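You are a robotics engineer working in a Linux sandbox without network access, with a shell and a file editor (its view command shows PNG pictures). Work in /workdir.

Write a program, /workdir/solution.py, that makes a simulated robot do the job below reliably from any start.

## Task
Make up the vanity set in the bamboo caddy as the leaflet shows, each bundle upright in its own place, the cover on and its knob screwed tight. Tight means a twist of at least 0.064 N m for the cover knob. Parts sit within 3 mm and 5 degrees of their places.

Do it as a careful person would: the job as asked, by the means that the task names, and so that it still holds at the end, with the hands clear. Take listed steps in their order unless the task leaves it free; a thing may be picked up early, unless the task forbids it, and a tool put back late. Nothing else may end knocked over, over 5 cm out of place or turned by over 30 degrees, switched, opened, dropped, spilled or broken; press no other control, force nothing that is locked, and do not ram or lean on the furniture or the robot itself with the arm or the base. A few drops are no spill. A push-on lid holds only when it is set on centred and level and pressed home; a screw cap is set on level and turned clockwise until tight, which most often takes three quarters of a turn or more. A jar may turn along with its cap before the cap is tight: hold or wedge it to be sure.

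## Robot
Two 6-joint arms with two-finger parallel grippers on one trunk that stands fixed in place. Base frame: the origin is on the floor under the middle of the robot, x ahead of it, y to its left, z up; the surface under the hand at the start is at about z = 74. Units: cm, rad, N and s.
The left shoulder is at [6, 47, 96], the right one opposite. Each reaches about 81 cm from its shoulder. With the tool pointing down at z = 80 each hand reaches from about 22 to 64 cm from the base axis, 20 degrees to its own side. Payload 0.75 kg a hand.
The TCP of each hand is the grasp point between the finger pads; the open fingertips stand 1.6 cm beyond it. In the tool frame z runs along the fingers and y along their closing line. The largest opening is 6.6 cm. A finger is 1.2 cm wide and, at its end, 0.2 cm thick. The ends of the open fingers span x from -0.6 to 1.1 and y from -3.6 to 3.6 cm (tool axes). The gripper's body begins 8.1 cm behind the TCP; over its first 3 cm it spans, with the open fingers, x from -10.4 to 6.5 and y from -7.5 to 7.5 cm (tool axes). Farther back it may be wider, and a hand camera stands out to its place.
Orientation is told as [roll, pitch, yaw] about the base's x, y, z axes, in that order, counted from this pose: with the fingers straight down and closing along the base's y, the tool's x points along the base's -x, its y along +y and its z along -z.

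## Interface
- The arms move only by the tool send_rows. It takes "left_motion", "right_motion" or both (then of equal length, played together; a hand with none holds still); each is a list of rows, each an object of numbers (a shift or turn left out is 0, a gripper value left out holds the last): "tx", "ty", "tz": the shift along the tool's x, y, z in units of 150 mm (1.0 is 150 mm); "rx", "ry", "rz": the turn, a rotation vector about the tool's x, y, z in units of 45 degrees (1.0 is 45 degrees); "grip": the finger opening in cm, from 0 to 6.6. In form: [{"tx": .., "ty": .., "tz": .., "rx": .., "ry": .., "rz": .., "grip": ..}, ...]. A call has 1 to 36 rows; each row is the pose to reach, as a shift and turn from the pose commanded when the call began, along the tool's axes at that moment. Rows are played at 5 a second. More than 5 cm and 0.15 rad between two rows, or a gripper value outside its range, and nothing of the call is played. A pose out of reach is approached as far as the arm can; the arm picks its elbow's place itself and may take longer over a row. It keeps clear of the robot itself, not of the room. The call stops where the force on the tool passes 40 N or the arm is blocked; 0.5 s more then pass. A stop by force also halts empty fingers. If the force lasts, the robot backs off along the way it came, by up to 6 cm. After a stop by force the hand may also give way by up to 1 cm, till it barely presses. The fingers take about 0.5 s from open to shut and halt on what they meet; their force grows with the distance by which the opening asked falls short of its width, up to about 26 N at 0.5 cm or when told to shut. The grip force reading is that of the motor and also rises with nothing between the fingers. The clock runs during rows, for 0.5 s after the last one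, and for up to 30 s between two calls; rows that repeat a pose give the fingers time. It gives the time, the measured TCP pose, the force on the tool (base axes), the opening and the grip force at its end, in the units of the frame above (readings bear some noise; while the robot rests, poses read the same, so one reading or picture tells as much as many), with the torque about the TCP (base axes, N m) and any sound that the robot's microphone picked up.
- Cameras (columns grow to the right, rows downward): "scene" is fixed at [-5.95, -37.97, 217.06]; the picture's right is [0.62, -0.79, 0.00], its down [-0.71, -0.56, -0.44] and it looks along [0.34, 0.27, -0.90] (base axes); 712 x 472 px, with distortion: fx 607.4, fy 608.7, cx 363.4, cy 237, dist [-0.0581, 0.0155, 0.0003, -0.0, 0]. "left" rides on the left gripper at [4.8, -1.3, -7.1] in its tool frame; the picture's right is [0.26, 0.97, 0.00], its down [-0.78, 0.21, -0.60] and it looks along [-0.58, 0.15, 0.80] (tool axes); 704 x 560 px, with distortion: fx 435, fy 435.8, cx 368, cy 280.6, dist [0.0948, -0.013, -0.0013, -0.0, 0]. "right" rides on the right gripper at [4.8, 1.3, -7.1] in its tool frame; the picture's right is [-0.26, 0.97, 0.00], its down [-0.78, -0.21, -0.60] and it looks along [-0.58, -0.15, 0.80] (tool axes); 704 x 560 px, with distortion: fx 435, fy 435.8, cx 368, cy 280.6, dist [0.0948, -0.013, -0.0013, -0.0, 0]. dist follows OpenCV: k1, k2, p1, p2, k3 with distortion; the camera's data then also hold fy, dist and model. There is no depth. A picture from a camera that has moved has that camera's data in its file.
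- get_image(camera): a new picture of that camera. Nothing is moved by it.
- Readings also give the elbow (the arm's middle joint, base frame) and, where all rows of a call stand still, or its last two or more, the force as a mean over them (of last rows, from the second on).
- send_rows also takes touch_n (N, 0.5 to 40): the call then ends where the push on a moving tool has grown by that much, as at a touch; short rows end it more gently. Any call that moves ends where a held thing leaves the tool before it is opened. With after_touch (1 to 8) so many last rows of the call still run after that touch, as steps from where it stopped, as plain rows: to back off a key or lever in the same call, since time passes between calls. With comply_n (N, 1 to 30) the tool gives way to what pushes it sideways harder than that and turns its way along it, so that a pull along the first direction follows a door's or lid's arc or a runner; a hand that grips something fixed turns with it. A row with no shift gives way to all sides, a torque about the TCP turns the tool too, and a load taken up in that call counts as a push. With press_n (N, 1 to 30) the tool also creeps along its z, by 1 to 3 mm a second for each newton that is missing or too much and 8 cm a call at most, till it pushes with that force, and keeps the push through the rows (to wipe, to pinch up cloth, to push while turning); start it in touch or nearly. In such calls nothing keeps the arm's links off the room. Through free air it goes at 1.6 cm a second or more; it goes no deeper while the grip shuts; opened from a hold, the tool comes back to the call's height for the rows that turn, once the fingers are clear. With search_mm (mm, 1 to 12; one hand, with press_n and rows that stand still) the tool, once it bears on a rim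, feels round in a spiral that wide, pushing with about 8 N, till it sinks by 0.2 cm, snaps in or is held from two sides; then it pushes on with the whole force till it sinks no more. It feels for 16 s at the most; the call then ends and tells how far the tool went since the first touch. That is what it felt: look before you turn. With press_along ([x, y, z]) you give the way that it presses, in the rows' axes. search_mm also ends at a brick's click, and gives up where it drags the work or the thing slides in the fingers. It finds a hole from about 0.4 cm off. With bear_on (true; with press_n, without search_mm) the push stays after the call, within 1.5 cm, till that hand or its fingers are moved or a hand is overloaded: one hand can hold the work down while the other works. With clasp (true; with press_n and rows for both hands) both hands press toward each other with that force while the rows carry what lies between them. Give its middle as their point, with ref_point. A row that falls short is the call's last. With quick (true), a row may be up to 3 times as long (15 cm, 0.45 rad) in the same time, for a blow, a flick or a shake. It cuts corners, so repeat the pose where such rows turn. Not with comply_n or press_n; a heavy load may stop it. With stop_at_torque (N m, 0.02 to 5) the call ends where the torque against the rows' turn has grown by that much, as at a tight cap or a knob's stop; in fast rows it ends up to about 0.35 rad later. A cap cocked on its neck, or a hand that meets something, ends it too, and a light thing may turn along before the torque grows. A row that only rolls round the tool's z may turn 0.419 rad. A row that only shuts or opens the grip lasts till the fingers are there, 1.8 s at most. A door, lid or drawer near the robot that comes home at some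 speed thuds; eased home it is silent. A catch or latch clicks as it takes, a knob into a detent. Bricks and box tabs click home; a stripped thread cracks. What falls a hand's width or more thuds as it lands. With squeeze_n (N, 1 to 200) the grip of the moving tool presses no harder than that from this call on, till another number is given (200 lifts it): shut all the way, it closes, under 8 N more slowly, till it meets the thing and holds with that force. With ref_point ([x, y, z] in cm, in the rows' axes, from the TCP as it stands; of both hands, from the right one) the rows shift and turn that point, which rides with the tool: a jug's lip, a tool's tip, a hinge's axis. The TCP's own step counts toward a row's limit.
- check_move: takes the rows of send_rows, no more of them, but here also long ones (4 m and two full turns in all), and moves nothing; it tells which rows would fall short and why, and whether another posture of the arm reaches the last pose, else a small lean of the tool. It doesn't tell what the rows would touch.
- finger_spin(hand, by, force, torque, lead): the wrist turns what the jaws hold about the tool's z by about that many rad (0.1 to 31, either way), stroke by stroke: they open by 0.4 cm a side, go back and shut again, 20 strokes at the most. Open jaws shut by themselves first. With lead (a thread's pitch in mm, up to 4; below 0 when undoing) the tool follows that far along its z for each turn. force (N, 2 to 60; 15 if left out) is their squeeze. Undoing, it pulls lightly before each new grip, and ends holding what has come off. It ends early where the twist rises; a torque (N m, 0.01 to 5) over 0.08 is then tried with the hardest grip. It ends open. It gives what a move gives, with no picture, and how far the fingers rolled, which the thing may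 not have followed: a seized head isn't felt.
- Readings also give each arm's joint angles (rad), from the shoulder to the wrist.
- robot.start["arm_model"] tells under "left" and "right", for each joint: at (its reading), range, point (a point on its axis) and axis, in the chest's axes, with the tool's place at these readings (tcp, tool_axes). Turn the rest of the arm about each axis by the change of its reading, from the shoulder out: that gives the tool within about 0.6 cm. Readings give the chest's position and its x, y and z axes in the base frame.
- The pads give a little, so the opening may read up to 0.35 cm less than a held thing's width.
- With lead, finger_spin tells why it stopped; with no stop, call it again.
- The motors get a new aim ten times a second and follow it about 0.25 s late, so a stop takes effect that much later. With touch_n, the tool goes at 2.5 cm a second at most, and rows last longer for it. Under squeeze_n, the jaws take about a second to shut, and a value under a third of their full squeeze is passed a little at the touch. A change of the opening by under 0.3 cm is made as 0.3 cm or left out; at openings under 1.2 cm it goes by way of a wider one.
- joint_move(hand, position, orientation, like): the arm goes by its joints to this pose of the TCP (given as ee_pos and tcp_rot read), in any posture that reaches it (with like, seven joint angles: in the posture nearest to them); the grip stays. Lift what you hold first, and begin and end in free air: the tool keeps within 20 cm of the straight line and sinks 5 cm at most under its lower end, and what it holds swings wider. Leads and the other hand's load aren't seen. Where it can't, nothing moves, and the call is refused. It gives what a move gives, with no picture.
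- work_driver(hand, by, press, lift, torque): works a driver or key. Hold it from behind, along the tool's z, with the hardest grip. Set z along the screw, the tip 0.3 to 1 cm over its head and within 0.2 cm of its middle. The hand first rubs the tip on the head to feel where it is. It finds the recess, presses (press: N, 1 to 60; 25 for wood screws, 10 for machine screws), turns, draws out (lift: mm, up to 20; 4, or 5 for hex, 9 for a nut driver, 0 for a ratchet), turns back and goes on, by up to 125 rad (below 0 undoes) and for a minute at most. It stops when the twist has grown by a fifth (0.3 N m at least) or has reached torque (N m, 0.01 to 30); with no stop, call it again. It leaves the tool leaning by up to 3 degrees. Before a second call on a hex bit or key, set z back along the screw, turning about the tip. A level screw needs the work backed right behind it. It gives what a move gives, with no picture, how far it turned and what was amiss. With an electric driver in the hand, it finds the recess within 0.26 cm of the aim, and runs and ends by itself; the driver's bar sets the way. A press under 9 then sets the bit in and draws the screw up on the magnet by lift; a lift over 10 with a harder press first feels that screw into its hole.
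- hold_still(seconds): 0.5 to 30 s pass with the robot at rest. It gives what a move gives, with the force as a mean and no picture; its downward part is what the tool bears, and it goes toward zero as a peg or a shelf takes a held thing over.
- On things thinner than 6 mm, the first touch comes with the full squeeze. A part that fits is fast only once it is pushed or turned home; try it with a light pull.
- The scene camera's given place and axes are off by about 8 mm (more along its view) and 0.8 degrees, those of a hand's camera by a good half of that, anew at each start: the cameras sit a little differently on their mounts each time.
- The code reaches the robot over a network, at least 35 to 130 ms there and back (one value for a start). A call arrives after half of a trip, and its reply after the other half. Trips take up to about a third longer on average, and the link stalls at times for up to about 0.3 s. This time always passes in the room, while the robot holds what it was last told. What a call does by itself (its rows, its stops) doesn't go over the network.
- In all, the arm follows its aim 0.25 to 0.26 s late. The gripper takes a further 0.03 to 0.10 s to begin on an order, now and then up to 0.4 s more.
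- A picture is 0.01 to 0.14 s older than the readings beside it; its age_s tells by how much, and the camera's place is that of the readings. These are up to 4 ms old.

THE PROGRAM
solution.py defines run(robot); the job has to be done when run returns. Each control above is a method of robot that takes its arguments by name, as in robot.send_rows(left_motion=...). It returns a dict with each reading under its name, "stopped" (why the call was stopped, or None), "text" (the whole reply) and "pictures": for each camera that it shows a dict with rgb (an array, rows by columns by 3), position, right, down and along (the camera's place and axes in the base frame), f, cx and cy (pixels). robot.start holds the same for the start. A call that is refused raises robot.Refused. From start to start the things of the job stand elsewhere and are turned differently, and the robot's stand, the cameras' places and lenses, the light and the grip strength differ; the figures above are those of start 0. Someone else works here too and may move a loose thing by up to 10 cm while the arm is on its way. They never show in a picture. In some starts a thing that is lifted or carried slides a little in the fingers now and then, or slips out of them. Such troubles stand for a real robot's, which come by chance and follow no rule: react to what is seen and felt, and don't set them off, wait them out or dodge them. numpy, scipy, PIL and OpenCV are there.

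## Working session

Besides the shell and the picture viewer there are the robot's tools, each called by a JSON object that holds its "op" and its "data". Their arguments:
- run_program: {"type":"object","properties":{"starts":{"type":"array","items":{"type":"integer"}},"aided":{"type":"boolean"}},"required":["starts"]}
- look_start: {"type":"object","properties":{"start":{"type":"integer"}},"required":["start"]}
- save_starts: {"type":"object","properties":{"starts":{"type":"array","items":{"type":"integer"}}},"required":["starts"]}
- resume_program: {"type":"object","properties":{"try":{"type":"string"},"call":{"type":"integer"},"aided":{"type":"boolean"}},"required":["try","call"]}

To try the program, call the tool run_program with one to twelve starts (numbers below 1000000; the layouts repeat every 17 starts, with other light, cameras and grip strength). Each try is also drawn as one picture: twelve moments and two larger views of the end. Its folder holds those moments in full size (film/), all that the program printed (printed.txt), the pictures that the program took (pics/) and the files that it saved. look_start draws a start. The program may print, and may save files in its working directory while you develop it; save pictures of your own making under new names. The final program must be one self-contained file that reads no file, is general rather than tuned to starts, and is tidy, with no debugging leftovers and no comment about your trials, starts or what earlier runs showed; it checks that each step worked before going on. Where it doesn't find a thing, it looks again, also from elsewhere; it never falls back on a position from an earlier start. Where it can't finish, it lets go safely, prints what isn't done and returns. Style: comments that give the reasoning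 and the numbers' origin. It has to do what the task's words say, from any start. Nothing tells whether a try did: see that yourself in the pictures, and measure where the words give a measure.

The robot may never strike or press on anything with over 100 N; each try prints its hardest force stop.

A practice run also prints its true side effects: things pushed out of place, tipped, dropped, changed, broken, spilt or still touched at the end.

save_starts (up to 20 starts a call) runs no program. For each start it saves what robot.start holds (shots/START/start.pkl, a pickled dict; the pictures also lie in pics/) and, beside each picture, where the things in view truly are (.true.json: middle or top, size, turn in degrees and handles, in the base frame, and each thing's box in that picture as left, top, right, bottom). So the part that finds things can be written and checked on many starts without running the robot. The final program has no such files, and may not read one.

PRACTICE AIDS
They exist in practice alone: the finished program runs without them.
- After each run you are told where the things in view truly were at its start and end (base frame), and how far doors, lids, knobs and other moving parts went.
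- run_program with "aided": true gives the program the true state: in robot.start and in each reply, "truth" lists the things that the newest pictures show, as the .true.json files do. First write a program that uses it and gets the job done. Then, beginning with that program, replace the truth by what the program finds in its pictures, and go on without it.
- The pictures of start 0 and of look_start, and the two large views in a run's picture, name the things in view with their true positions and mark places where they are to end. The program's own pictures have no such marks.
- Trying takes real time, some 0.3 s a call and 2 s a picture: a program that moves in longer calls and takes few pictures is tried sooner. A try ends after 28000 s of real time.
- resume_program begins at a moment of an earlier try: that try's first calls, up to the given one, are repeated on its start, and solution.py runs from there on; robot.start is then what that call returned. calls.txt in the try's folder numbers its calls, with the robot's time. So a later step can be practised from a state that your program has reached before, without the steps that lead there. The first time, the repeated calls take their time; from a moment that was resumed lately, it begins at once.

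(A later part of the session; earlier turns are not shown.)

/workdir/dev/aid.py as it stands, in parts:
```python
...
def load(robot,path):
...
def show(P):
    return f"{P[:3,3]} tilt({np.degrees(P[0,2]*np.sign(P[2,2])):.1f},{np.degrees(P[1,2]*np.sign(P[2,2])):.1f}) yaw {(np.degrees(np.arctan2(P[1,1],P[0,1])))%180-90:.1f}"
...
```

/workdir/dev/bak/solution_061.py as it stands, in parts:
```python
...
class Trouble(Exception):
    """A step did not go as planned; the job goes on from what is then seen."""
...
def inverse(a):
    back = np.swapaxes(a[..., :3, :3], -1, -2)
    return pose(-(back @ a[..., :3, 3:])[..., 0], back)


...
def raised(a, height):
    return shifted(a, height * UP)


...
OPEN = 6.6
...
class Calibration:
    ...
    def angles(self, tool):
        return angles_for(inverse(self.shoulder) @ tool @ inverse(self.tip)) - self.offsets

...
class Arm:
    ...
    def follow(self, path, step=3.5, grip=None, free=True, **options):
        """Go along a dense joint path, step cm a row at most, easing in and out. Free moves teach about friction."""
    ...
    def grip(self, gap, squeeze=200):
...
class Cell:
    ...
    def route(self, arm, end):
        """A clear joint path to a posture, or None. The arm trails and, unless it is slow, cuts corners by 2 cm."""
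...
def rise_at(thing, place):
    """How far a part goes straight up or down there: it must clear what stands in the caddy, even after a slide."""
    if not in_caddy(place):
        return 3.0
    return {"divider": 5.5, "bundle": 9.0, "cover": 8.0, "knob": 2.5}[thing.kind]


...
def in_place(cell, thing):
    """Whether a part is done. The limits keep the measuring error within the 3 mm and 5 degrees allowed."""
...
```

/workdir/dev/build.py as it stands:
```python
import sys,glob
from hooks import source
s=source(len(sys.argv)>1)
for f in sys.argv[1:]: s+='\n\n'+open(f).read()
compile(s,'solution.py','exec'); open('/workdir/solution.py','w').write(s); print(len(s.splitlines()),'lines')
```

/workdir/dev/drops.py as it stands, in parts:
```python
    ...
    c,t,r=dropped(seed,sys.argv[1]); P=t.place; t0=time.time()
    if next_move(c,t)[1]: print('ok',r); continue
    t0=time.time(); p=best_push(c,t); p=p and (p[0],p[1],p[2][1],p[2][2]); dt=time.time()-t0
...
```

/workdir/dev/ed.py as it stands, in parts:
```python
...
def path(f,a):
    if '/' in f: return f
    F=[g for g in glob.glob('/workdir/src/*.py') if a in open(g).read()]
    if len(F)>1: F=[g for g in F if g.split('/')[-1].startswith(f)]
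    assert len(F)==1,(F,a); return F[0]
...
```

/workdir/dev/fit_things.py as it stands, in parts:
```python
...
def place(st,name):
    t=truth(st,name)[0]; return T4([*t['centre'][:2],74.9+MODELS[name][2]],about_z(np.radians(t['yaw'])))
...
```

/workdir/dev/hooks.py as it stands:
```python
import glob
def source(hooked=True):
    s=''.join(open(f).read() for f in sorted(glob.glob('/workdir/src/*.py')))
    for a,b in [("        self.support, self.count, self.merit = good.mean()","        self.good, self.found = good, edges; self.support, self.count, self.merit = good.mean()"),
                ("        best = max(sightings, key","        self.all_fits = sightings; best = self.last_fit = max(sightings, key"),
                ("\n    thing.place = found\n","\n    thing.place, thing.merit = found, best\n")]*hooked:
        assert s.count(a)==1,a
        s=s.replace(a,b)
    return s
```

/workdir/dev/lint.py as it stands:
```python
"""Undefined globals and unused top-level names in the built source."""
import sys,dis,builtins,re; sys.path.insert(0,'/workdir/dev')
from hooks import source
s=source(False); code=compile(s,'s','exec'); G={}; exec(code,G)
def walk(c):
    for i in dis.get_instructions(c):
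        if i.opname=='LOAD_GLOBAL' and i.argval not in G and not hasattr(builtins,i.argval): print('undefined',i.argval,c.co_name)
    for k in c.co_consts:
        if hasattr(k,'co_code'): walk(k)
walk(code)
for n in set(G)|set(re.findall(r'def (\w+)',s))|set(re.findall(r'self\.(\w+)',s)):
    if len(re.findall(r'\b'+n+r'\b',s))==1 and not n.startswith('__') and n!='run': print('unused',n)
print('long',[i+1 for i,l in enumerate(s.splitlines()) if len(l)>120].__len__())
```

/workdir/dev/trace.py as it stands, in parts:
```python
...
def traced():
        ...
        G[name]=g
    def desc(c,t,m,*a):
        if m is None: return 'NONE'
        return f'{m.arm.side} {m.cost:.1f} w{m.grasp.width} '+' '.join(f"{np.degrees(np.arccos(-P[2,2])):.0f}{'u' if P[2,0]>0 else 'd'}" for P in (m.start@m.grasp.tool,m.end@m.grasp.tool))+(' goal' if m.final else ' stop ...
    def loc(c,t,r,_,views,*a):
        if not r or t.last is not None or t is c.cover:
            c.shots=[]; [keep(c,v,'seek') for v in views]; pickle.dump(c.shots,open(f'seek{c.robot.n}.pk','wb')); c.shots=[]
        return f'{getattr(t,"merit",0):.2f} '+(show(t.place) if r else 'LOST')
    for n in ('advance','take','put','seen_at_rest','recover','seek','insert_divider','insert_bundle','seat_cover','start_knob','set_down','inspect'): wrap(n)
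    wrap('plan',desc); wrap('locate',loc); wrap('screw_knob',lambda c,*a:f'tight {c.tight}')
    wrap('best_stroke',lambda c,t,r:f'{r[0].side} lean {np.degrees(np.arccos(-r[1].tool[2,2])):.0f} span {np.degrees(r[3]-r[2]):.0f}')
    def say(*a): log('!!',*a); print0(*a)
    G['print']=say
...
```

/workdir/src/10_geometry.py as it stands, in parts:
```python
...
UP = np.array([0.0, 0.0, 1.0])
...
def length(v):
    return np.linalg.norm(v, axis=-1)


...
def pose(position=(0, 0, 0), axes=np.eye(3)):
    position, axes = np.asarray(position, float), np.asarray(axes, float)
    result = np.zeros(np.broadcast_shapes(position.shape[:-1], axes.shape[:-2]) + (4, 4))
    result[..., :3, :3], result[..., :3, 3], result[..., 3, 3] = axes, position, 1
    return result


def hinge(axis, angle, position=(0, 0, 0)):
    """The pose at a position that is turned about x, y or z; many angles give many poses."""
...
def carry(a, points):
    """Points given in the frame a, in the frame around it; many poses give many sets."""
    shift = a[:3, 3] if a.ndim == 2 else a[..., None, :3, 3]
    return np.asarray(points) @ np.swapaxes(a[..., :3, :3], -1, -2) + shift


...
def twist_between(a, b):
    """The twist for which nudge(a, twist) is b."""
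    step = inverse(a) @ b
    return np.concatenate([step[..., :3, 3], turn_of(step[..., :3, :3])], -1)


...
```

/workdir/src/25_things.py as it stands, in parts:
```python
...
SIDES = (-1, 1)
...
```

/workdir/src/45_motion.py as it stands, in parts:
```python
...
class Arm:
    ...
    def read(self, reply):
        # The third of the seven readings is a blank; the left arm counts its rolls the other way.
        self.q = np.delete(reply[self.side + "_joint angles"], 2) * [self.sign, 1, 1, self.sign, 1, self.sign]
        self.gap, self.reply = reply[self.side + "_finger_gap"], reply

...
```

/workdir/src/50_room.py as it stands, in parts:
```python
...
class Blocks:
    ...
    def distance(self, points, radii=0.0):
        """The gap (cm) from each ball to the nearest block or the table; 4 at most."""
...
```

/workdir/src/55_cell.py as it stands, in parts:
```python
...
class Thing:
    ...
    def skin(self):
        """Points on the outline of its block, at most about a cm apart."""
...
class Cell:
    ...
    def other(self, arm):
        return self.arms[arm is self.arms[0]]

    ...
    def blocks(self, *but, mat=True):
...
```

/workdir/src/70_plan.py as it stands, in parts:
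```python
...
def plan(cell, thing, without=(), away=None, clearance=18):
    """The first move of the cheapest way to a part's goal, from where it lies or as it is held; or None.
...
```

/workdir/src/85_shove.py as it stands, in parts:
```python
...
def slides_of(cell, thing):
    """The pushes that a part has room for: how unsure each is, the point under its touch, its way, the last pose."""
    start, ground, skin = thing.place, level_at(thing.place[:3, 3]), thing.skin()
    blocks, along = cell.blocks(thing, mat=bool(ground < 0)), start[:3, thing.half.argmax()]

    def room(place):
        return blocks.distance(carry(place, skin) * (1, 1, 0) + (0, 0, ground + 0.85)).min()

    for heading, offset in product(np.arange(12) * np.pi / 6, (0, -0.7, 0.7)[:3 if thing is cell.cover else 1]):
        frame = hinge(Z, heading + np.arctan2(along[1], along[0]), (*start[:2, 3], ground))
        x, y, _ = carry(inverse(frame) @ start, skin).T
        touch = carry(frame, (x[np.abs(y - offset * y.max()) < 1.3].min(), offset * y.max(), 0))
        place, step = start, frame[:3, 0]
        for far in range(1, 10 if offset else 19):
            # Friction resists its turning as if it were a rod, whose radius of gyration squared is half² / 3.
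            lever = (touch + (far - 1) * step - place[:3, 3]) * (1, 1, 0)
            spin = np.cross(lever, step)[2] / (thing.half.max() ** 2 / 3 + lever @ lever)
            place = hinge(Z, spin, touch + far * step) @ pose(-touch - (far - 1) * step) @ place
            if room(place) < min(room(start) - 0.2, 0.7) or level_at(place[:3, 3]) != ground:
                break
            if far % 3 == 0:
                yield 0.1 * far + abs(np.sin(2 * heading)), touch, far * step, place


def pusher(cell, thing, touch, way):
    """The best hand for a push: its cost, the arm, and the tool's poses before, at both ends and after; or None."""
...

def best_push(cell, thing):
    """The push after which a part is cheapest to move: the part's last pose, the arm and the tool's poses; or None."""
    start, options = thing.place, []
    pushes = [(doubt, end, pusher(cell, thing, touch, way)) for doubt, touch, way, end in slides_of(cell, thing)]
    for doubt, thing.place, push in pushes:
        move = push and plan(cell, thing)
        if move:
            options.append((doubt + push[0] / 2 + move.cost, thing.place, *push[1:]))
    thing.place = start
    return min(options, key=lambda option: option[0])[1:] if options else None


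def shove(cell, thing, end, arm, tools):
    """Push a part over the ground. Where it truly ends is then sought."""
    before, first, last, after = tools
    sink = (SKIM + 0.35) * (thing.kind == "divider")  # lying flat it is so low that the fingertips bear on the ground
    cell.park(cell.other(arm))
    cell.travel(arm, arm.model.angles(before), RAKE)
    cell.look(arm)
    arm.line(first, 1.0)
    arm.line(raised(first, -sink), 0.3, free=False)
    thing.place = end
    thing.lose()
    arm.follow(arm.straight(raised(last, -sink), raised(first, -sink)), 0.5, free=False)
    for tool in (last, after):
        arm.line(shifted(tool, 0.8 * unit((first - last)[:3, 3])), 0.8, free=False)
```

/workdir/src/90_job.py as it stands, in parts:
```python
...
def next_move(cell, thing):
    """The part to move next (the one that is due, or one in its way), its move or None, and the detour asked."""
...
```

```bash
cd /workdir; export OMP_NUM_THREADS=1 OPENBLAS_NUM_THREADS=1; python3 - <<'E'
import sys; sys.path.insert(0,'dev'); from ed import *
sub('85','[:3 if thing is cell.cover else 1]','[:1 if thing.is_round else 3]')
s=open('src/85_shove.py').read()
a=s.index('def best_push'); b=s.index('def shove')
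s=s[:a]+'''def best_push(cell, thing):
    """The push after which a part is cheapest to move: the part's last pose, the arm and the tool's poses; or None."""
    start, options = thing.place, []
    pushes = [(doubt, end, pusher(cell, thing, touch, way)) for doubt, touch, way, end in slides_of(cell, thing)]
    for doubt, thing.place, (cost, arm, tools) in [push for push in pushes if push[2]]:
        # If one push is not enough, the first should bring it nearer to a shoulder and into the open.
        far = min(length(other.model.shoulder[:3, 3] - thing.place[:3, 3]) for other in cell.arms)
        room = cell.blocks(thing, mat=False).distance(carry(thing.place, thing.skin()) * (1, 1, 0) + 3 * UP).mean()
        move = plan(cell, thing)
        options.append((doubt + cost / 2 + (move.cost if move else 100 + far / 2 - 4 * room), thing.place, arm, tools))
    thing.place = start
    return min(options, key=lambda option: option[0])[1:] if options else None


'''+s[b:]
open('src/85_shove.py','w').write(s)
s=open('dev/drops.py').read(); i=s.index("    if next_move(c,t)[1]")
s=s[:i]+'''    out=[P[:2,3].round(0)]; rng=np.random.default_rng(seed); res='NONE'
    for k in range(6):
        if next_move(c,t)[1]: res='ok'; break
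        p=k<5 and best_push(c,t)
        if not p: break
        t.place=hinge(Z,rng.normal(0,.08),p[0][:3,3])@pose(axes=p[0][:3,:3]); out.append(t.place[:2,3].round(0))
    print(res,r,'seed',seed,*out,'%.0fs'%(time.time()-t0),flush=True)
'''
open('dev/drops.py','w').write(s)
E
(python3 dev/drops.py d 10 12 13 2 21 22 25 26 28 30 32 33 4 7 8 > /tmp/a.txt 2>&1 & python3 dev/drops.py c 1 36 46 63 2 29 20 > /tmp/b.txt 2>&1; wait); cat /tmp/a.txt /tmp/b.txt | cut -c1-130
```

```text
NONE 0 seed 10 [7. 6.] 10s
NONE 0 seed 12 [15. 10.] [17. 12.] 29s
ok 0 seed 13 [6. 7.] [ 1. 10.] 20s
NONE 0 seed 2 [8. 6.] 4s
ok 0 seed 21 [10.  9.] [ 8. 10.] 7s
ok 0 seed 22 [5. 8.] [3. 9.] [2. 8.] 32s
ok 0 seed 25 [10.  8.] [7. 9.] 21s
NONE 0 seed 26 [11.  3.] 2s
ok 0 seed 28 [12. 11.] [11. 12.] 15s
NONE 0 seed 30 [11.  9.] [12.  9.] 21s
ok 0 seed 32 [12.  3.] [12. -0.] 4s
ok 0 seed 33 [9. 7.] [10.  7.] 10s
NONE 0 seed 4 [15. -1.] 10s
ok 0 seed 7 [8. 8.] [7. 8.] 9s
ok 0 seed 8 [11.  4.] [9. 7.] [11.  6.] 28s
ok 2 seed 1 [ 6. 10.] [3. 9.] [1. 8.] 32s
ok 2 seed 36 [-4. 13.] [-2. 13.] 14s
NONE 2 seed 46 [ 1. 12.] [-2. 13.] 18s
NONE 2 seed 63 [0. 9.] [-3.  9.] [0. 9.] 36s
ok 3 seed 2 [-11.  15.] [-9. 16.] [-7. 14.] [-1. 13.] 44s
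NONE 3 seed 29 [-1. 12.] [-4. 12.] 21s
ok 3 seed 20 [-3. 13.] [ 1. 12.] 30s
```

```bash
cd /workdir; export OMP_NUM_THREADS=1 OPENBLAS_NUM_THREADS=1; python3 dev/lint.py; tail -2 runs/064_start170100/calls.txt; sed "1s/RESUME=None/RESUME='064_start170100\/at57'/;1s/SCREW=True/SCREW=False/" dev/trace.py | sed "s/'set_down','inspect')/'set_down','inspect','shove')/; s/wrap('plan',desc)/wrap('next_move',lambda c,t,r,*a:r[0].name+' '+desc(c,t,r[1])); wrap('best_push',lambda c,t,r,*a:r and f'{show(r[0])} {r[1].side} {carry(r[2][1],TIP)} {carry(r[2][2],TIP)} z{r[2][1][:3,2]} y{r[2][1][:3,1]}')/" > /tmp/trace.py; python3 dev/build.py dev/aid.py /tmp/trace.py
```

```text
long 0
448 954.0 s send_rows
449 954.0 s get_image
2740 lines
```

{"op": "resume_program", "data": {"try": "064_start170100", "call": 449, "aided": true}}

```text
start 170100: the program ran to its end; ended at 1780 s after 300 calls; force stops 0; side effects: none; picture: runs/065_start170100/film.png
truly, at the start (base frame, cm): divider middle [44.9, -10.2, 78.5], turned -95.0 degrees; divider middle [44.4, -16.1, 78.5], turned -95.0 degrees; pink swab bundle middle [39.2, 27.9, 78.6], turned 125.0 degrees; blue banded pad stack middle [57.5, 18.0, 78.3], turned 56.0 degrees; black swab bundle middle [28.0, -2.2, 78.6], turned 149.0 degrees; clear cover middle [51.8, 4.2, 78.3], turned -95.0 degrees; cover knob middle [38.6, -11.1, 76.2], turned 171.0 degrees; bamboo caddy middle [41.4, 5.2, 76.9], turned -95.0 degrees; vanity set kitting board middle [42.4, 5.1, 75.2], turned -95.0 degrees
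truly, at the end (base frame, cm): divider middle [41.6, 7.7, 78.8], turned -95.0 degrees; divider middle [41.2, 2.8, 78.8], turned -95.0 degrees; pink swab bundle middle [42.0, 10.2, 79.2], turned -16.0 degrees; blue banded pad stack middle [41.4, 5.2, 78.9], turned -9.0 degrees; black swab bundle middle [40.9, 0.3, 79.2], turned -172.0 degrees; clear cover middle [41.4, 5.2, 81.5], turned -95.0 degrees; cover knob middle [41.4, 5.2, 85.8], turned 102.0 degrees; bamboo caddy middle [41.4, 5.2, 76.9], turned -95.0 degrees; vanity set kitting board middle [42.4, 5.1, 75.2], turned -95.0 degrees; vanity set leaflet middle [76.3, -6.2, 87.3], turned -112.0 degrees
no arm can take the cover as it lies
no arm can take the cover as it lies
the fingers missed the cover
stopped in row 26 (right hand): the held thing left the tool; the commanded pose is now the measured one
ABORT
['pin -0,2/-16', 'blu 0,0/-9', 'bla -1,-1/-172']
calls 356 robot 1780s real 1454s cpu 223 {'send_rows': 1136, 'get_image': 96}
```

```bash
cd /workdir; grep -v '^     #\|== advance\| pink \| pad s\| black ' runs/065_start170100/log.txt | cut -c1-190 | head -70
```

```text
== inspect  #57 t954
WALK #69 cad0 z76.9 pin -0,1/-16 blu -2,-2/-10^ bla 0,-1/-172 cover (78.1, 159)
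WALK #70 cad0 z76.9 pin -0,1/-16 blu -2,-2/-10^ bla 0,-1/-172 cover (78.1, 159)
== inspect  #90 t1010
== next_move cover #96 t1029
  -> cover NONE
== best_push cover #96 t1029
  -> [ 5.43 12.92  3.75] tilt(4.0,20.3) yaw -11.2 left [-10.    16.99   1.08] [-3.   17.06  1.08] z[ 0.58  0.22 -0.79] y[ 0.35 -0.94  0.  ]
== shove cover #96 t1029
== seek cover #104 t1083
== locate cover #114 t1105
  -> 0.43 [ 5.7  16.91  3.14] tilt(1.3,34.3) yaw -1.2
== inspect  #114 t1105
== next_move cover #120 t1129
  -> cover NONE
!! no arm can take the cover as it lies
== recover  #120 t1129
== seek cover #120 t1129
== locate cover #130 t1153
  -> 0.41 [ 5.78 16.9   3.35] tilt(1.4,34.6) yaw -1.7
== inspect  #130 t1153
== next_move cover #135 t1172
  -> cover NONE
== best_push cover #135 t1172
  -> [ 8.44 16.04  3.35] tilt(4.7,34.3) yaw -7.2 left [-4.23 20.08  0.18] [-0.23 19.94  0.18] z[ 0.48  0.38 -0.79] y[ 0.62 -0.79  0.  ]
== shove cover #135 t1172
== seek cover #143 t1214
== locate cover #153 t1238
  -> 0.45 [ 8.58 17.04  3.23] tilt(1.9,35.5) yaw -2.4
== inspect  #153 t1238
== next_move cover #158 t1256
  -> cover NONE
!! no arm can take the cover as it lies
== recover  #158 t1256
== seek cover #158 t1256
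== locate cover #168 t1277
  -> 0.40 [ 8.6  17.1   3.31] tilt(3.1,35.0) yaw -2.6
== inspect  #168 t1277
== next_move cover #173 t1297
  -> cover NONE
== best_push cover #173 t1297
  -> [ 5.87 16.49  3.31] tilt(-0.3,35.2) yaw 2.9 right [20.4  19.23  0.07] [16.41 19.47  0.07] z[-0.31  0.14 -0.94] y[-0.4  -0.92  0.  ]
== shove cover #173 t1297
== seek cover #181 t1334
== locate cover #191 t1355
  -> 0.41 [ 6.56 17.06  3.29] tilt(0.9,34.7) yaw -2.1
== inspect  #191 t1355
== next_move cover #197 t1378
  -> cover NONE
== best_push cover #197 t1378
  -> [ 9.22 16.2   3.29] tilt(4.2,34.5) yaw -7.6 left [-3.46 20.23  0.18] [ 0.54 20.1   0.18] z[ 0.48  0.38 -0.79] y[ 0.62 -0.79  0.  ]
== shove cover #197 t1378
== seek cover #204 t1416
== locate cover #214 t1438
  -> 0.47 [ 9.25 17.06  3.27] tilt(2.1,34.9) yaw -2.6
== inspect  #214 t1438
== next_move cover #219 t1457
  -> cover NONE
== best_push cover #219 t1457
  -> [ 6.52 16.43  3.27] tilt(-1.3,34.9) yaw 2.9 right [20.99 19.32  0.07] [16.99 19.52  0.07] z[-0.32  0.13 -0.94] y[-0.39 -0.92  0.  ]
== shove cover #219 t1457
== seek cover #227 t1495
== locate cover #237 t1516
  -> 0.35 [ 7.22 16.68  0.95] tilt(2.2,-18.6) yaw -0.4
== inspect  #237 t1516
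== next_move cover #242 t1535
  -> cover right 4.0 w5.8 29u 20u goal
== take cover #242 t1535
v035 #245 cover ok0 B0.8 T125/0.05 S0.42 d1.24/0 [ 7.41 15.46  0.94] tilt(2.2,-18.8) yaw -0.4 | true [ 7.27 16.7   2.3 ] tilt 141 yaw -2
v036 #247 cover ok0 B0.6 T130/0.08 S0.45 d0.22/1 [ 7.31 15.26  0.94] tilt(2.0,-19.0) yaw -0.9 | true [ 7.27 16.7   2.3 ] tilt 141 yaw -2
```

```bash
cd /workdir; python3 dev/build.py; grep -v '^     #\|== advance\| pink \| pad s\| black \|== inspect\|== next_move\|== recover\|== seek' runs/065_start170100/log.txt | cut -c1-170 | sed -n '/^v036/,$p' | head -40; python3 - <<'E'
import glob,cv2,numpy as np,os
F=sorted(glob.glob('runs/065_start170100/pics/*scene.png')); print([os.path.basename(f)[:3] for f in F])
A=sorted(glob.glob('runs/065_start170100/pics/*.png')); T=[]
for f in F[-8:]:
    g=A[min(A.index(f)+2,len(A)-1)]; im=cv2.resize(cv2.imread(g),(400,318),interpolation=cv2.INTER_AREA); cv2.putText(im,os.path.basename(g),(4,16),0,.55,(0,255,255),1); T.append(im)
cv2.imwrite('/tmp/c100.png',np.vstack([np.hstack(T[i:i+4]) for i in (0,4)]))
E
```

```text
2610 lines
v036 #247 cover ok0 B0.6 T130/0.08 S0.45 d0.22/1 [ 7.31 15.26  0.94] tilt(2.0,-19.0) yaw -0.9 | true [ 7.27 16.7   2.3 ] tilt 141 yaw -2
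!! the fingers missed the cover
== locate cover #264 t1584
  -> 0.50 [ 8.03 21.42  2.  ] tilt(8.9,56.6) yaw -85.5
  -> cover right 15.7 w0.58 42d 50u stop [ 12.  -10.    2.9] tilt(0.0,0.0) yaw 0.0
== take cover #269 t1604
v040 #272 cover ok1 B0.8 T214/0.68 S0.81 d0.27/1 [ 8.01 21.68  2.01] tilt(9.4,56.5) yaw -6.9 | true [ 8.01 20.88  1.5 ] tilt 90 yaw -10
v041 #274 cover ok0 B0.5 T100/0.62 S0.75 d0.04/1 [ 8.01 21.69  1.97] tilt(9.9,56.4) yaw -2.5 | true [ 8.01 20.88  1.5 ] tilt 90 yaw -10
== put cover #279 t1626
!! stopped in row 26 (right hand): the held thing left the tool; the commanded pose is now the measured one
== locate cover #293 t1665
  -> 0.63 [ 12.76 -10.59   2.9 ] tilt(0.0,-0.0) yaw 2.6
  -> cover left 0.5 w5.8 10d 10d goal
== take cover #298 t1685
v045 #300 cover ok0 B0.7 T116/0.84 S0.62 d0.11/0 [ 12.67 -10.53   2.91] tilt(-0.2,-0.0) yaw 2.4 | true [ 12.58 -10.64   2.9 ] tilt 0 yaw 2
v046 #302 cover ok0 B0.7 T118/0.87 S0.58 d0.04/0 [ 12.65 -10.5    2.9 ] tilt(-0.3,-0.0) yaw 2.4 | true [ 12.58 -10.64   2.9 ] tilt 0 yaw 2
v047 #313 cover ok0 B0.6 T123/0.89 S0.67 d0.04/0 [ 12.44 -10.71   5.26] tilt(0.5,0.3) yaw 2.6 | true [ 12.49 -10.85   5.2 ] tilt 1 yaw 2
== put cover #313 t1708
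v048 #317 cover ok2 B0.7 T121/0.88 B0.8 T137/0.58 S0.52 S0.28 d0.07/1 [-0.04  0.06 13.94] tilt(0.0,-0.1) yaw 0.2 | true [ 0.09  0.11 13.9 ] tilt 1 yaw 0
== seat_cover cover #317 t1716
v049 #321 cover ok0 B0.6 T148/0.70 B0.7 T118/0.82 S0.00 S0.39 d0.07/0 [0.06 0.   7.52] tilt(0.3,0.3) yaw -0.3 | true [0.1  0.01 7.5 ] tilt 1 yaw 0
WALK #323 cad0 z76.9 pin -0,2/-16 blu 1,0/-9 bla 1,0/-172 cover (81.5, 0)
v050 #325 cover ok0 B0.6 T137/0.70 B0.6 T122/0.79 S0.00 S0.45 d0.02/0 [0.06 0.13 6.16] tilt(-0.2,-0.2) yaw -0.0 | true [0.09 0.11 6.1 ] tilt 0 yaw 0
== seen_at_rest cover #328 t1731
v051 #330 cover ok0 B0.7 T209/0.68 B0.7 T119/0.95 S0.59 S0.56 d0.11/0 [0.13 0.05 6.  ] tilt(-0.4,-0.3) yaw -0.1 | true [0.1  0.01 6.1 ] tilt 0 yaw 0
  -> knob right 0.7 w2.75 20d 20d goal
== take knob #330 t1731
v052 #333 knob ok0 B0.8 T153/0.88 d0.01/0 [16.51 -1.23  1.3 ] tilt(-0.0,0.0) yaw 46.8 | true [16.48 -1.37  1.3 ] tilt 0 yaw 266
v053 #335 knob ok0 B0.8 T150/0.86 d0.03/0 [16.49 -1.24  1.29] tilt(-0.1,-0.0) yaw 46.5 | true [16.48 -1.37  1.3 ] tilt 0 yaw 266
== put knob #340 t1754
v054 #344 knob ok2 B0.7 T167/0.61 B0.5 T105/0.80 d0.12/1 [ 0.09  0.04 13.03] tilt(-1.1,0.5) yaw -30.5 | true [ 0.1   0.01 13.1 ] tilt 0 yaw 189
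== start_knob knob #344 t1767
v055 #347 knob ok2 B0.7 T165/0.61 B0.5 T102/0.81 d0.00/0 [-0.05  0.04 11.7 ] tilt(-0.3,0.1) yaw -30.2 | true [-0.01  0.1  11.7 ] tilt 1 yaw 190
WALK #348 cad0 z76.9 pin -0,2/-16 blu 1,0/-9 bla 0,-1/-172 cover (81.5, 0)
WALK #349 cad0 z76.9 pin 1,2/-16 blu 1,0/-9 bla 0,-1/-172 cover (81.5, 0)
v056 #351 knob ok2 B0.7 T165/0.64 B0.6 T100/0.88 d0.19/1 [-0.01  0.02 10.87] tilt(-0.5,0.4) yaw -29.6 | true [ 0.   0.  10.9] tilt 0 yaw 197
== seen_at_rest knob #354 t1780
v057 #356 knob ok0 B0.8 T117/0.86 B0.6 T160/0.81 d0.04/0 [ 0.02 -0.03 10.93] tilt(-0.0,-0.1) yaw -29.7 | true [ 0.   0.  10.9] tilt 0 yaw 197
!! ABORT
!! ['pin -0,2/-16', 'blu 0,0/-9', 'bla -1,-1/-172']
['500', '551', '567', '591', '606', '630', '654', '678', '705', '735']
```

View /tmp/c100.png

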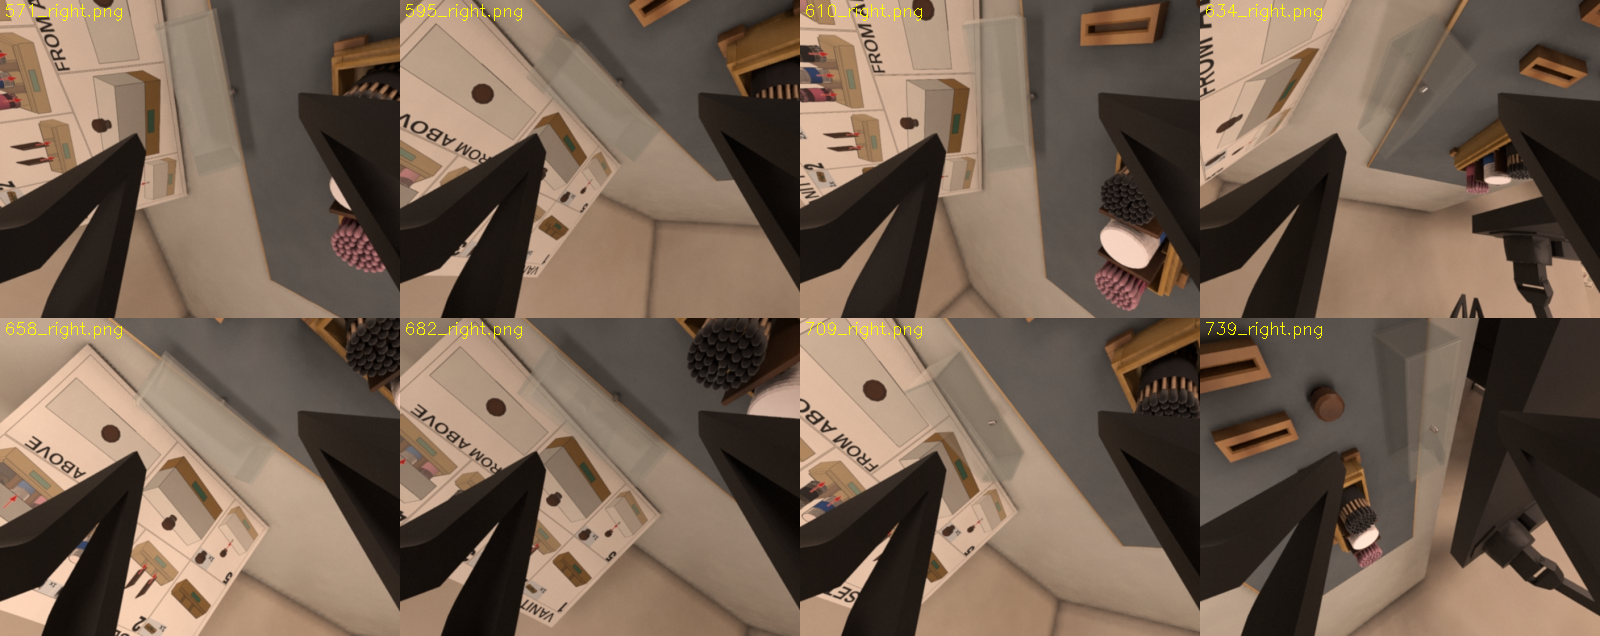

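```bash
cd /workdir; export OMP_NUM_THREADS=1 OPENBLAS_NUM_THREADS=1; python3 - <<'E'
s=open('src/85_shove.py').read()
a=s.index('def best_push'); b=s.index('def shove')
s=s[:a]+'''def prospect(cell, thing, place):
    """What a part would cost to move from a pose. Where it cannot be, near a shoulder and in the open is better."""
    start, thing.place = thing.place, place
    move, thing.place = plan(cell, thing), start
    far = min(length(arm.model.shoulder[:3, 3] - place[:3, 3]) for arm in cell.arms)
    room = cell.blocks(thing, mat=False).distance(carry(place, thing.skin()) * (1, 1, 0) + 3 * UP).mean()
    return move.cost if move else 100 + far - 6 * room


def best_push(cell, thing):
    """The push with the best prospect: the part's last pose, the arm and the tool's poses; or None."""
    options = []
    for doubt, touch, way, end in slides_of(cell, thing):
        if push := pusher(cell, thing, touch, way):
            # How far the part turns is a rough guess, so the worse of two outcomes counts most.
            swerve = 0.08 + length(twist_between(thing.place, end)[3:]) / 2
            better, worse = sorted(prospect(cell, thing, hinge(Z, side * swerve, end[:3, 3]) @ pose(axes=end[:3, :3]))
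                                   for side in SIDES)
            options.append((doubt + push[0] / 2 + worse + 0.03 * better, end, *push[1:]))
    return min(options, key=lambda option: option[0])[1:] if options else None


'''+s[b:]
open('src/85_shove.py','w').write(s)
E
cat > dev/t18.py <<'E'
import sys,time; sys.path.insert(0,'/workdir/dev')
from cmp import *
class R: start=pickle.load(open('/workdir/shots/15/start.pkl','rb'))
for ck in ('064_start170100/at57','065_start170100/at135'):
    c=load(R,ck); t=c.cover; t0=time.time()
    for a in c.arms: a.q=a.park
    for k in range(5):
        m=next_move(c,t)[1]; print(' ',show(t.place),m and m.cost,flush=True)
        if m: break
        p=best_push(c,t)
        if not p: break
        t.place=p[0]
    print(time.time()-t0)
E
python3 dev/t18.py; python3 dev/drops.py b 29; python3 dev/drops.py k 9 4
```

```text
  [ 0.13 14.47  3.75] tilt(-0.2,20.7) yaw 0.6 None
  [ 5.43 12.92  3.75] tilt(4.0,20.3) yaw -11.2 15.211778313439332
100.4417085647583
  [ 5.78 16.9   3.35] tilt(1.4,34.6) yaw -1.7 None
  [ 8.44 16.04  3.35] tilt(4.7,34.3) yaw -7.2 None
40.221707344055176
ok 1 seed 29 [ 0. -5.] [-17.  -6.] 22s
NONE 1 seed 9 [10. -1.] 14s
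ok 2 seed 4 [ -1. -16.] [-10. -17.] 215s
```

```bash
cd /workdir; export OMP_NUM_THREADS=1 OPENBLAS_NUM_THREADS=1; (timeout 570 python3 dev/drops.py d 11 14 15 16 18 13 21 22 25 28 32 33 7 8 > /tmp/a.txt 2>&1 & timeout 570 python3 dev/drops.py c 1 36 41 43 9 10 18 20 32 53 > /tmp/b.txt 2>&1; wait); cat /tmp/a.txt /tmp/b.txt | cut -c1-100
```

```text
ok 0 seed 11 [13. -2.] [13. -5.] 23s
ok 0 seed 14 [11.  0.] [11. -6.] 18s
ok 0 seed 15 [19. 11.] [16. 11.] 19s
ok 0 seed 16 [12. -1.] [12. -4.] 15s
ok 0 seed 18 [12.  5.] [11. -4.] 10s
ok 0 seed 13 [6. 7.] [-1. 12.] [-1. 10.] [0. 9.] 104s
ok 0 seed 21 [10.  9.] [ 9. 11.] 9s
NONE 0 seed 22 [5. 8.] [3. 9.] [3. 9.] [2. 8.] [-0.  7.] 66s
ok 0 seed 25 [10.  8.] [ 5. 10.] 22s
ok 0 seed 28 [12. 11.] [11. 12.] 15s
ok 0 seed 32 [12.  3.] [12. -0.] 5s
ok 0 seed 33 [9. 7.] [10.  9.] [8. 8.] [10.  8.] 22s
ok 0 seed 7 [8. 8.] [7. 8.] 10s
ok 0 seed 8 [11.  4.] [9. 7.] [11.  6.] 31s
ok 2 seed 1 [ 6. 10.] [ 9. 13.] [ 7. 13.] [ 6. 14.] [ 5. 14.] [-1. 12.] 89s
ok 2 seed 36 [-4. 13.] [-1. 14.] 19s
ok 2 seed 41 [-1.  9.] [-9.  9.] 31s
ok 2 seed 43 [-2.  8.] [1. 8.] 23s
ok 2 seed 9 [ 5. 10.] [ 8. 14.] 64s
ok 3 seed 10 [ 7. 12.] [ 6. 11.] [ 3. 12.] 59s
ok 3 seed 18 [ 1. 13.] [ 3. 13.] 34s
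ok 3 seed 20 [-3. 13.] [ 1. 12.] 47s
ok 3 seed 32 [4. 8.] [ 2. 10.] 19s
ok 3 seed 53 [ 1. 10.] [ 4. 11.] 27s
```

```bash
cd /workdir; export OMP_NUM_THREADS=1 OPENBLAS_NUM_THREADS=1; python3 dev/lint.py; cat > dev/drophook.py <<'E'
VICTIM='divider'; K=[0]; br0=bring; ad0=advance
def bring(c,t,end):
    if t.kind==VICTIM and not K[0]:
        K[0]=1; a=t.holder; path=c.route(a,a.model.angles(raised(end,rise_at(t,end))@inverse(t.held)))
        f=np.random.default_rng(int(abs(c.base[0,3])*1e6)).uniform(.3,.75)
        a.follow(path[:int(f*len(path))],2.8); a.grip(OPEN); raise Trouble('test drop')
    br0(c,t,end)
def advance(c):
    if K[0] and any(t.kind==VICTIM and in_place(c,t) for t in c.things) and all(t.place is not None and (t.kind!='divider' or abs(t.place[2,2])>.99) for t in c.things): print('RECOVERED'); raise KeyboardInterrupt
    ad0(c)
E
sed -i "s/'set_down','inspect')/'set_down','inspect','shove')/; s/wrap('plan',desc)/wrap('next_move',lambda c,t,r,*a:r[0].name+' '+desc(c,t,r[1])); wrap('best_push',lambda c,t,r,*a:r and f'PUSH {show(r[0])} {r[1].side} {carry(r[2][1],TIP)} {carry(r[2][2],TIP)}')/" dev/trace.py; sed "1s/SCREW=True/SCREW=False/;1s/MAXREC=12/MAXREC=7/" dev/trace.py > /tmp/trace.py; python3 dev/build.py dev/aid.py dev/drophook.py /tmp/trace.py
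```

```text
long 0
2760 lines
```

{"op": "run_program", "data": {"starts": [170107,170108,170109,170110,170111,170112], "aided": true}}

```text
start 170107: the program ran to its end; ended at 323 s after 107 calls; force stops 0; side effects: none; picture: runs/066_start170107/film.png
truly, at the start (base frame, cm): divider middle [51.0, -10.0, 78.5], turned -91.0 degrees; divider middle [50.9, -16.0, 78.5], turned -91.0 degrees; pink swab bundle middle [36.2, 0.3, 78.6], turned -135.0 degrees; blue banded pad stack middle [59.7, 25.1, 78.3], turned 17.0 degrees; black swab bundle middle [36.0, 29.6, 78.6], turned 80.0 degrees; clear cover middle [61.0, 8.4, 78.3], turned 123.0 degrees; cover knob middle [31.2, 23.2, 75.3], turned -15.0 degrees; bamboo caddy middle [46.2, 5.1, 76.9], turned -91.0 degrees; vanity set kitting board middle [47.2, 5.1, 75.2], turned -91.0 degrees
truly, at the end (base frame, cm): divider middle [62.4, -3.8, 75.0], turned 179.0 degrees; divider middle [50.9, -16.0, 78.5], turned -91.0 degrees; pink swab bundle middle [36.2, 0.3, 78.6], turned -135.0 degrees; blue banded pad stack middle [59.7, 25.1, 78.3], turned 17.0 degrees; black swab bundle middle [36.0, 29.6, 78.6], turned 80.0 degrees; clear cover middle [61.0, 8.4, 78.3], turned 123.0 degrees; cover knob middle [31.2, 23.2, 75.3], turned -15.0 degrees
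test drop
no arm can take the left divider as it lies
no arm can take the left divider as it lies
no arm can take the left divider as it lies
no arm can take the left divider as it lies
no arm can take the left divider as it lies
no arm can take the left divider as it lies
Not done: left divider, right divider, pink bundle, pad stack, black bundle, cover, knob.
[]
calls 107 robot 322s real 593s cpu 108 {'send_rows': 345, 'get_image': 44}

start 170108: the program ran to its end; ended at 726 s after 296 calls; force stops 0; side effects: none; picture: runs/066_start170108/film.png
truly, at the start (base frame, cm): divider middle [49.3, -13.1, 78.5], turned -88.0 degrees; divider middle [49.5, -19.1, 78.5], turned -88.0 degrees; pink swab bundle middle [37.8, 36.3, 75.8], turned -174.0 degrees; blue banded pad stack middle [64.8, -1.7, 77.4], turned -84.0 degrees; black swab bundle middle [33.4, 19.7, 78.6], turned -41.0 degrees; clear cover middle [59.3, 11.5, 78.3], turned -115.0 degrees; cover knob middle [41.7, -22.4, 76.2], turned -21.0 degrees; bamboo caddy middle [43.8, 1.7, 76.9], turned -88.0 degrees; vanity set kitting board middle [44.8, 1.8, 75.2], turned -88.0 degrees
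truly, at the end (base frame, cm): divider middle [52.4, -0.9, 77.1], turned -87.0 degrees; divider middle [49.5, -19.1, 78.5], turned -88.0 degrees; pink swab bundle middle [37.8, 36.3, 75.8], turned -174.0 degrees; blue banded pad stack middle [64.8, -1.7, 77.4], turned -84.0 degrees; black swab bundle middle [33.4, 19.7, 78.6], turned -41.0 degrees; clear cover middle [59.3, 11.5, 78.3], turned -115.0 degrees; cover knob middle [41.7, -22.4, 76.2], turned -21.0 degrees; bamboo caddy middle [43.8, 1.7, 76.9], turned -88.0 degrees; vanity set kitting board middle [44.8, 1.8, 75.2], turned -88.0 degrees
test drop
the right divider is not found
the right divider is not found
the fingers missed the left divider
no arm can take the left divider as it lies
no arm can take the left divider as it lies
the right divider is not found
the right divider is not found
ABORT
[]
calls 296 robot 726s real 1088s cpu 96 {'send_rows': 772, 'get_image': 126}

start 170109: the program ran to its end; ended at 800 s after 334 calls; force stops 0; side effects: none; picture: runs/066_start170109/film.png
truly, at the start (base frame, cm): divider middle [49.5, -20.6, 78.5], turned -86.0 degrees; divider middle [49.9, -26.6, 78.5], turned -86.0 degrees; pink swab bundle middle [33.9, -0.9, 78.6], turned -73.0 degrees; blue banded pad stack middle [59.7, -19.0, 78.3], turned 70.0 degrees; black swab bundle middle [38.2, -21.5, 78.6], turned 96.0 degrees; clear cover middle [55.2, -1.7, 78.3], turned -94.0 degrees; cover knob middle [48.6, -31.4, 76.2], turned 12.0 degrees; bamboo caddy middle [43.6, -6.0, 76.9], turned -86.0 degrees; vanity set kitting board middle [44.6, -5.9, 75.2], turned -86.0 degrees
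truly, at the end (base frame, cm): divider middle [49.2, -3.7, 75.1], turned -6.0 degrees; divider middle [49.9, -26.6, 78.5], turned -86.0 degrees; pink swab bundle middle [33.9, -0.8, 78.6], turned -73.0 degrees; blue banded pad stack middle [59.7, -19.0, 78.3], turned 70.0 degrees; black swab bundle middle [38.2, -21.5, 78.6], turned 96.0 degrees; clear cover middle [55.2, -1.7, 78.3], turned -93.0 degrees; cover knob middle [48.6, -31.4, 76.2], turned 12.0 degrees; bamboo caddy middle [43.7, -5.9, 76.9], turned -86.0 degrees; vanity set kitting board middle [44.6, -5.9, 75.2], turned -86.0 degrees; vanity set leaflet middle [80.4, 1.0, 87.3], turned -82.0 degrees
test drop
the right divider is not found
no arm can take the left divider as it lies
the right divider is not found
the right divider is not found
the fingers missed the left divider
no arm can take the left divider as it lies
no arm can take the left divider as it lies
ABORT
[]
calls 334 robot 800s real 1209s cpu 108 {'send_rows': 850, 'get_image': 156}

start 170110: the program ran to its end; ended at 871 s after 362 calls; force stops 0; side effects: none; picture: runs/066_start170110/film.png
truly, at the start (base frame, cm): divider middle [52.2, -3.2, 78.5], turned -84.0 degrees; divider middle [52.8, -9.2, 78.5], turned -84.0 degrees; pink swab bundle middle [24.5, 19.5, 75.8], turned -86.0 degrees; blue banded pad stack middle [53.3, 45.7, 75.9], turned -172.0 degrees; black swab bundle middle [37.2, 6.6, 78.6], turned 40.0 degrees; clear cover middle [60.4, -15.2, 78.1], turned 180.0 degrees; cover knob middle [46.9, -6.5, 76.2], turned -137.0 degrees; bamboo caddy middle [45.7, 11.2, 76.9], turned -84.0 degrees; vanity set kitting board middle [46.7, 11.3, 75.2], turned -84.0 degrees; vanity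 set leaflet middle [79.2, 22.8, 87.3], turned -74.0 degrees
truly, at the end (base frame, cm): divider middle [56.0, 4.6, 77.1], turned -85.0 degrees; divider middle [52.8, -9.2, 78.5], turned -84.0 degrees; pink swab bundle middle [24.5, 19.5, 75.8], turned -86.0 degrees; blue banded pad stack middle [53.3, 45.7, 75.9], turned -172.0 degrees; black swab bundle middle [37.2, 6.6, 78.6], turned 40.0 degrees; clear cover middle [60.4, -15.2, 78.1], turned 180.0 degrees; cover knob middle [46.9, -6.5, 76.2], turned -137.0 degrees; bamboo caddy middle [45.7, 11.2, 76.9], turned -84.0 degrees
test drop
the right divider is not found
the right divider is not found
the right divider is not found
the right divider is not found
the right divider is not found
the right divider is not found
Not done: left divider, right divider, pink bundle, pad stack, black bundle, cover, knob.
[]
calls 362 robot 871s real 1289s cpu 104 {'send_rows': 933, 'get_image': 157}

start 170111: the program ran to its end; ended at 332 s after 136 calls; force stops 0; side effects: none; picture: runs/066_start170111/film.png
truly, at the start (base frame, cm): divider middle [55.9, -20.7, 78.5], turned -91.0 degrees; divider middle [55.8, -26.7, 78.5], turned -91.0 degrees; pink swab bundle middle [42.0, 1.2, 78.6], turned -118.0 degrees; blue banded pad stack middle [62.8, 12.1, 78.3], turned -87.0 degrees; black swab bundle middle [54.2, 20.5, 78.6], turned -91.0 degrees; clear cover middle [61.0, -9.5, 78.3], turned 99.0 degrees; cover knob middle [45.5, -17.3, 76.2], turned 13.0 degrees; bamboo caddy middle [51.2, -5.6, 76.9], turned -91.0 degrees; vanity set kitting board middle [52.2, -5.7, 75.2], turned -91.0 degrees
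truly, at the end (base frame, cm): divider middle [56.5, -18.3, 76.1], turned -91.0 degrees; divider middle [55.6, -26.8, 78.5], turned -91.0 degrees; pink swab bundle middle [42.0, 1.2, 78.6], turned -118.0 degrees; blue banded pad stack middle [62.7, 12.1, 78.3], turned -88.0 degrees; black swab bundle middle [54.2, 20.5, 78.6], turned -91.0 degrees; clear cover middle [61.0, -9.5, 78.3], turned 99.0 degrees; cover knob middle [45.3, -17.3, 76.2], turned 12.0 degrees; bamboo caddy middle [51.1, -5.7, 76.9], turned -91.0 degrees; vanity set kitting board middle [52.1, -5.7, 75.2], turned -91.0 degrees; vanity set leaflet middle [87.7, -7.1, 87.3], turned -99.0 degrees
test drop
no arm can take the left divider as it lies
no arm can take the left divider as it lies
no arm can take the left divider as it lies
the left divider cannot be set down as it is held
no arm can take the left divider as it lies
no arm can take the left divider as it lies
no arm can take the left divider as it lies
ABORT
[]
calls 136 robot 332s real 639s cpu 110 {'send_rows': 383, 'get_image': 49}

start 170112: the program ran to its end; ended at 357 s after 154 calls; force stops 0; side effects: none; picture: runs/066_start170112/film.png
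truly, at the start (base frame, cm): divider middle [52.7, -23.9, 78.5], turned -95.0 degrees; divider middle [52.2, -29.9, 78.5], turned -95.0 degrees; pink swab bundle middle [47.6, 26.3, 75.8], turned 179.0 degrees; blue banded pad stack middle [59.7, 12.8, 78.3], turned -26.0 degrees; black swab bundle middle [42.9, 9.8, 78.6], turned -157.0 degrees; clear cover middle [62.8, -16.8, 78.3], turned -117.0 degrees; cover knob middle [35.7, -19.2, 76.2], turned -93.0 degrees; bamboo caddy middle [49.0, -8.5, 76.9], turned -95.0 degrees; vanity set kitting board middle [50.0, -8.6, 75.2], turned -95.0 degrees
truly, at the end (base frame, cm): divider middle [49.2, -6.1, 78.8], turned -95.0 degrees; divider middle [52.2, -29.9, 78.5], turned -95.0 degrees; pink swab bundle middle [47.6, 26.3, 75.8], turned 179.0 degrees; blue banded pad stack middle [59.7, 12.8, 78.3], turned -26.0 degrees; black swab bundle middle [42.9, 9.8, 78.6], turned -157.0 degrees; clear cover middle [62.8, -16.8, 78.3], turned -117.0 degrees; cover knob middle [35.7, -19.2, 76.2], turned -93.0 degrees; bamboo caddy middle [49.0, -8.5, 76.9], turned -95.0 degrees; vanity set kitting board middle [50.0, -8.6, 75.2], turned -95.0 degrees; vanity set leaflet middle [86.3, -14.4, 87.3], turned -106.0 degrees
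test drop
RECOVERED
ABORT
[]
calls 154 robot 356s real 695s cpu 69 {'send_rows': 462, 'get_image': 68}
```

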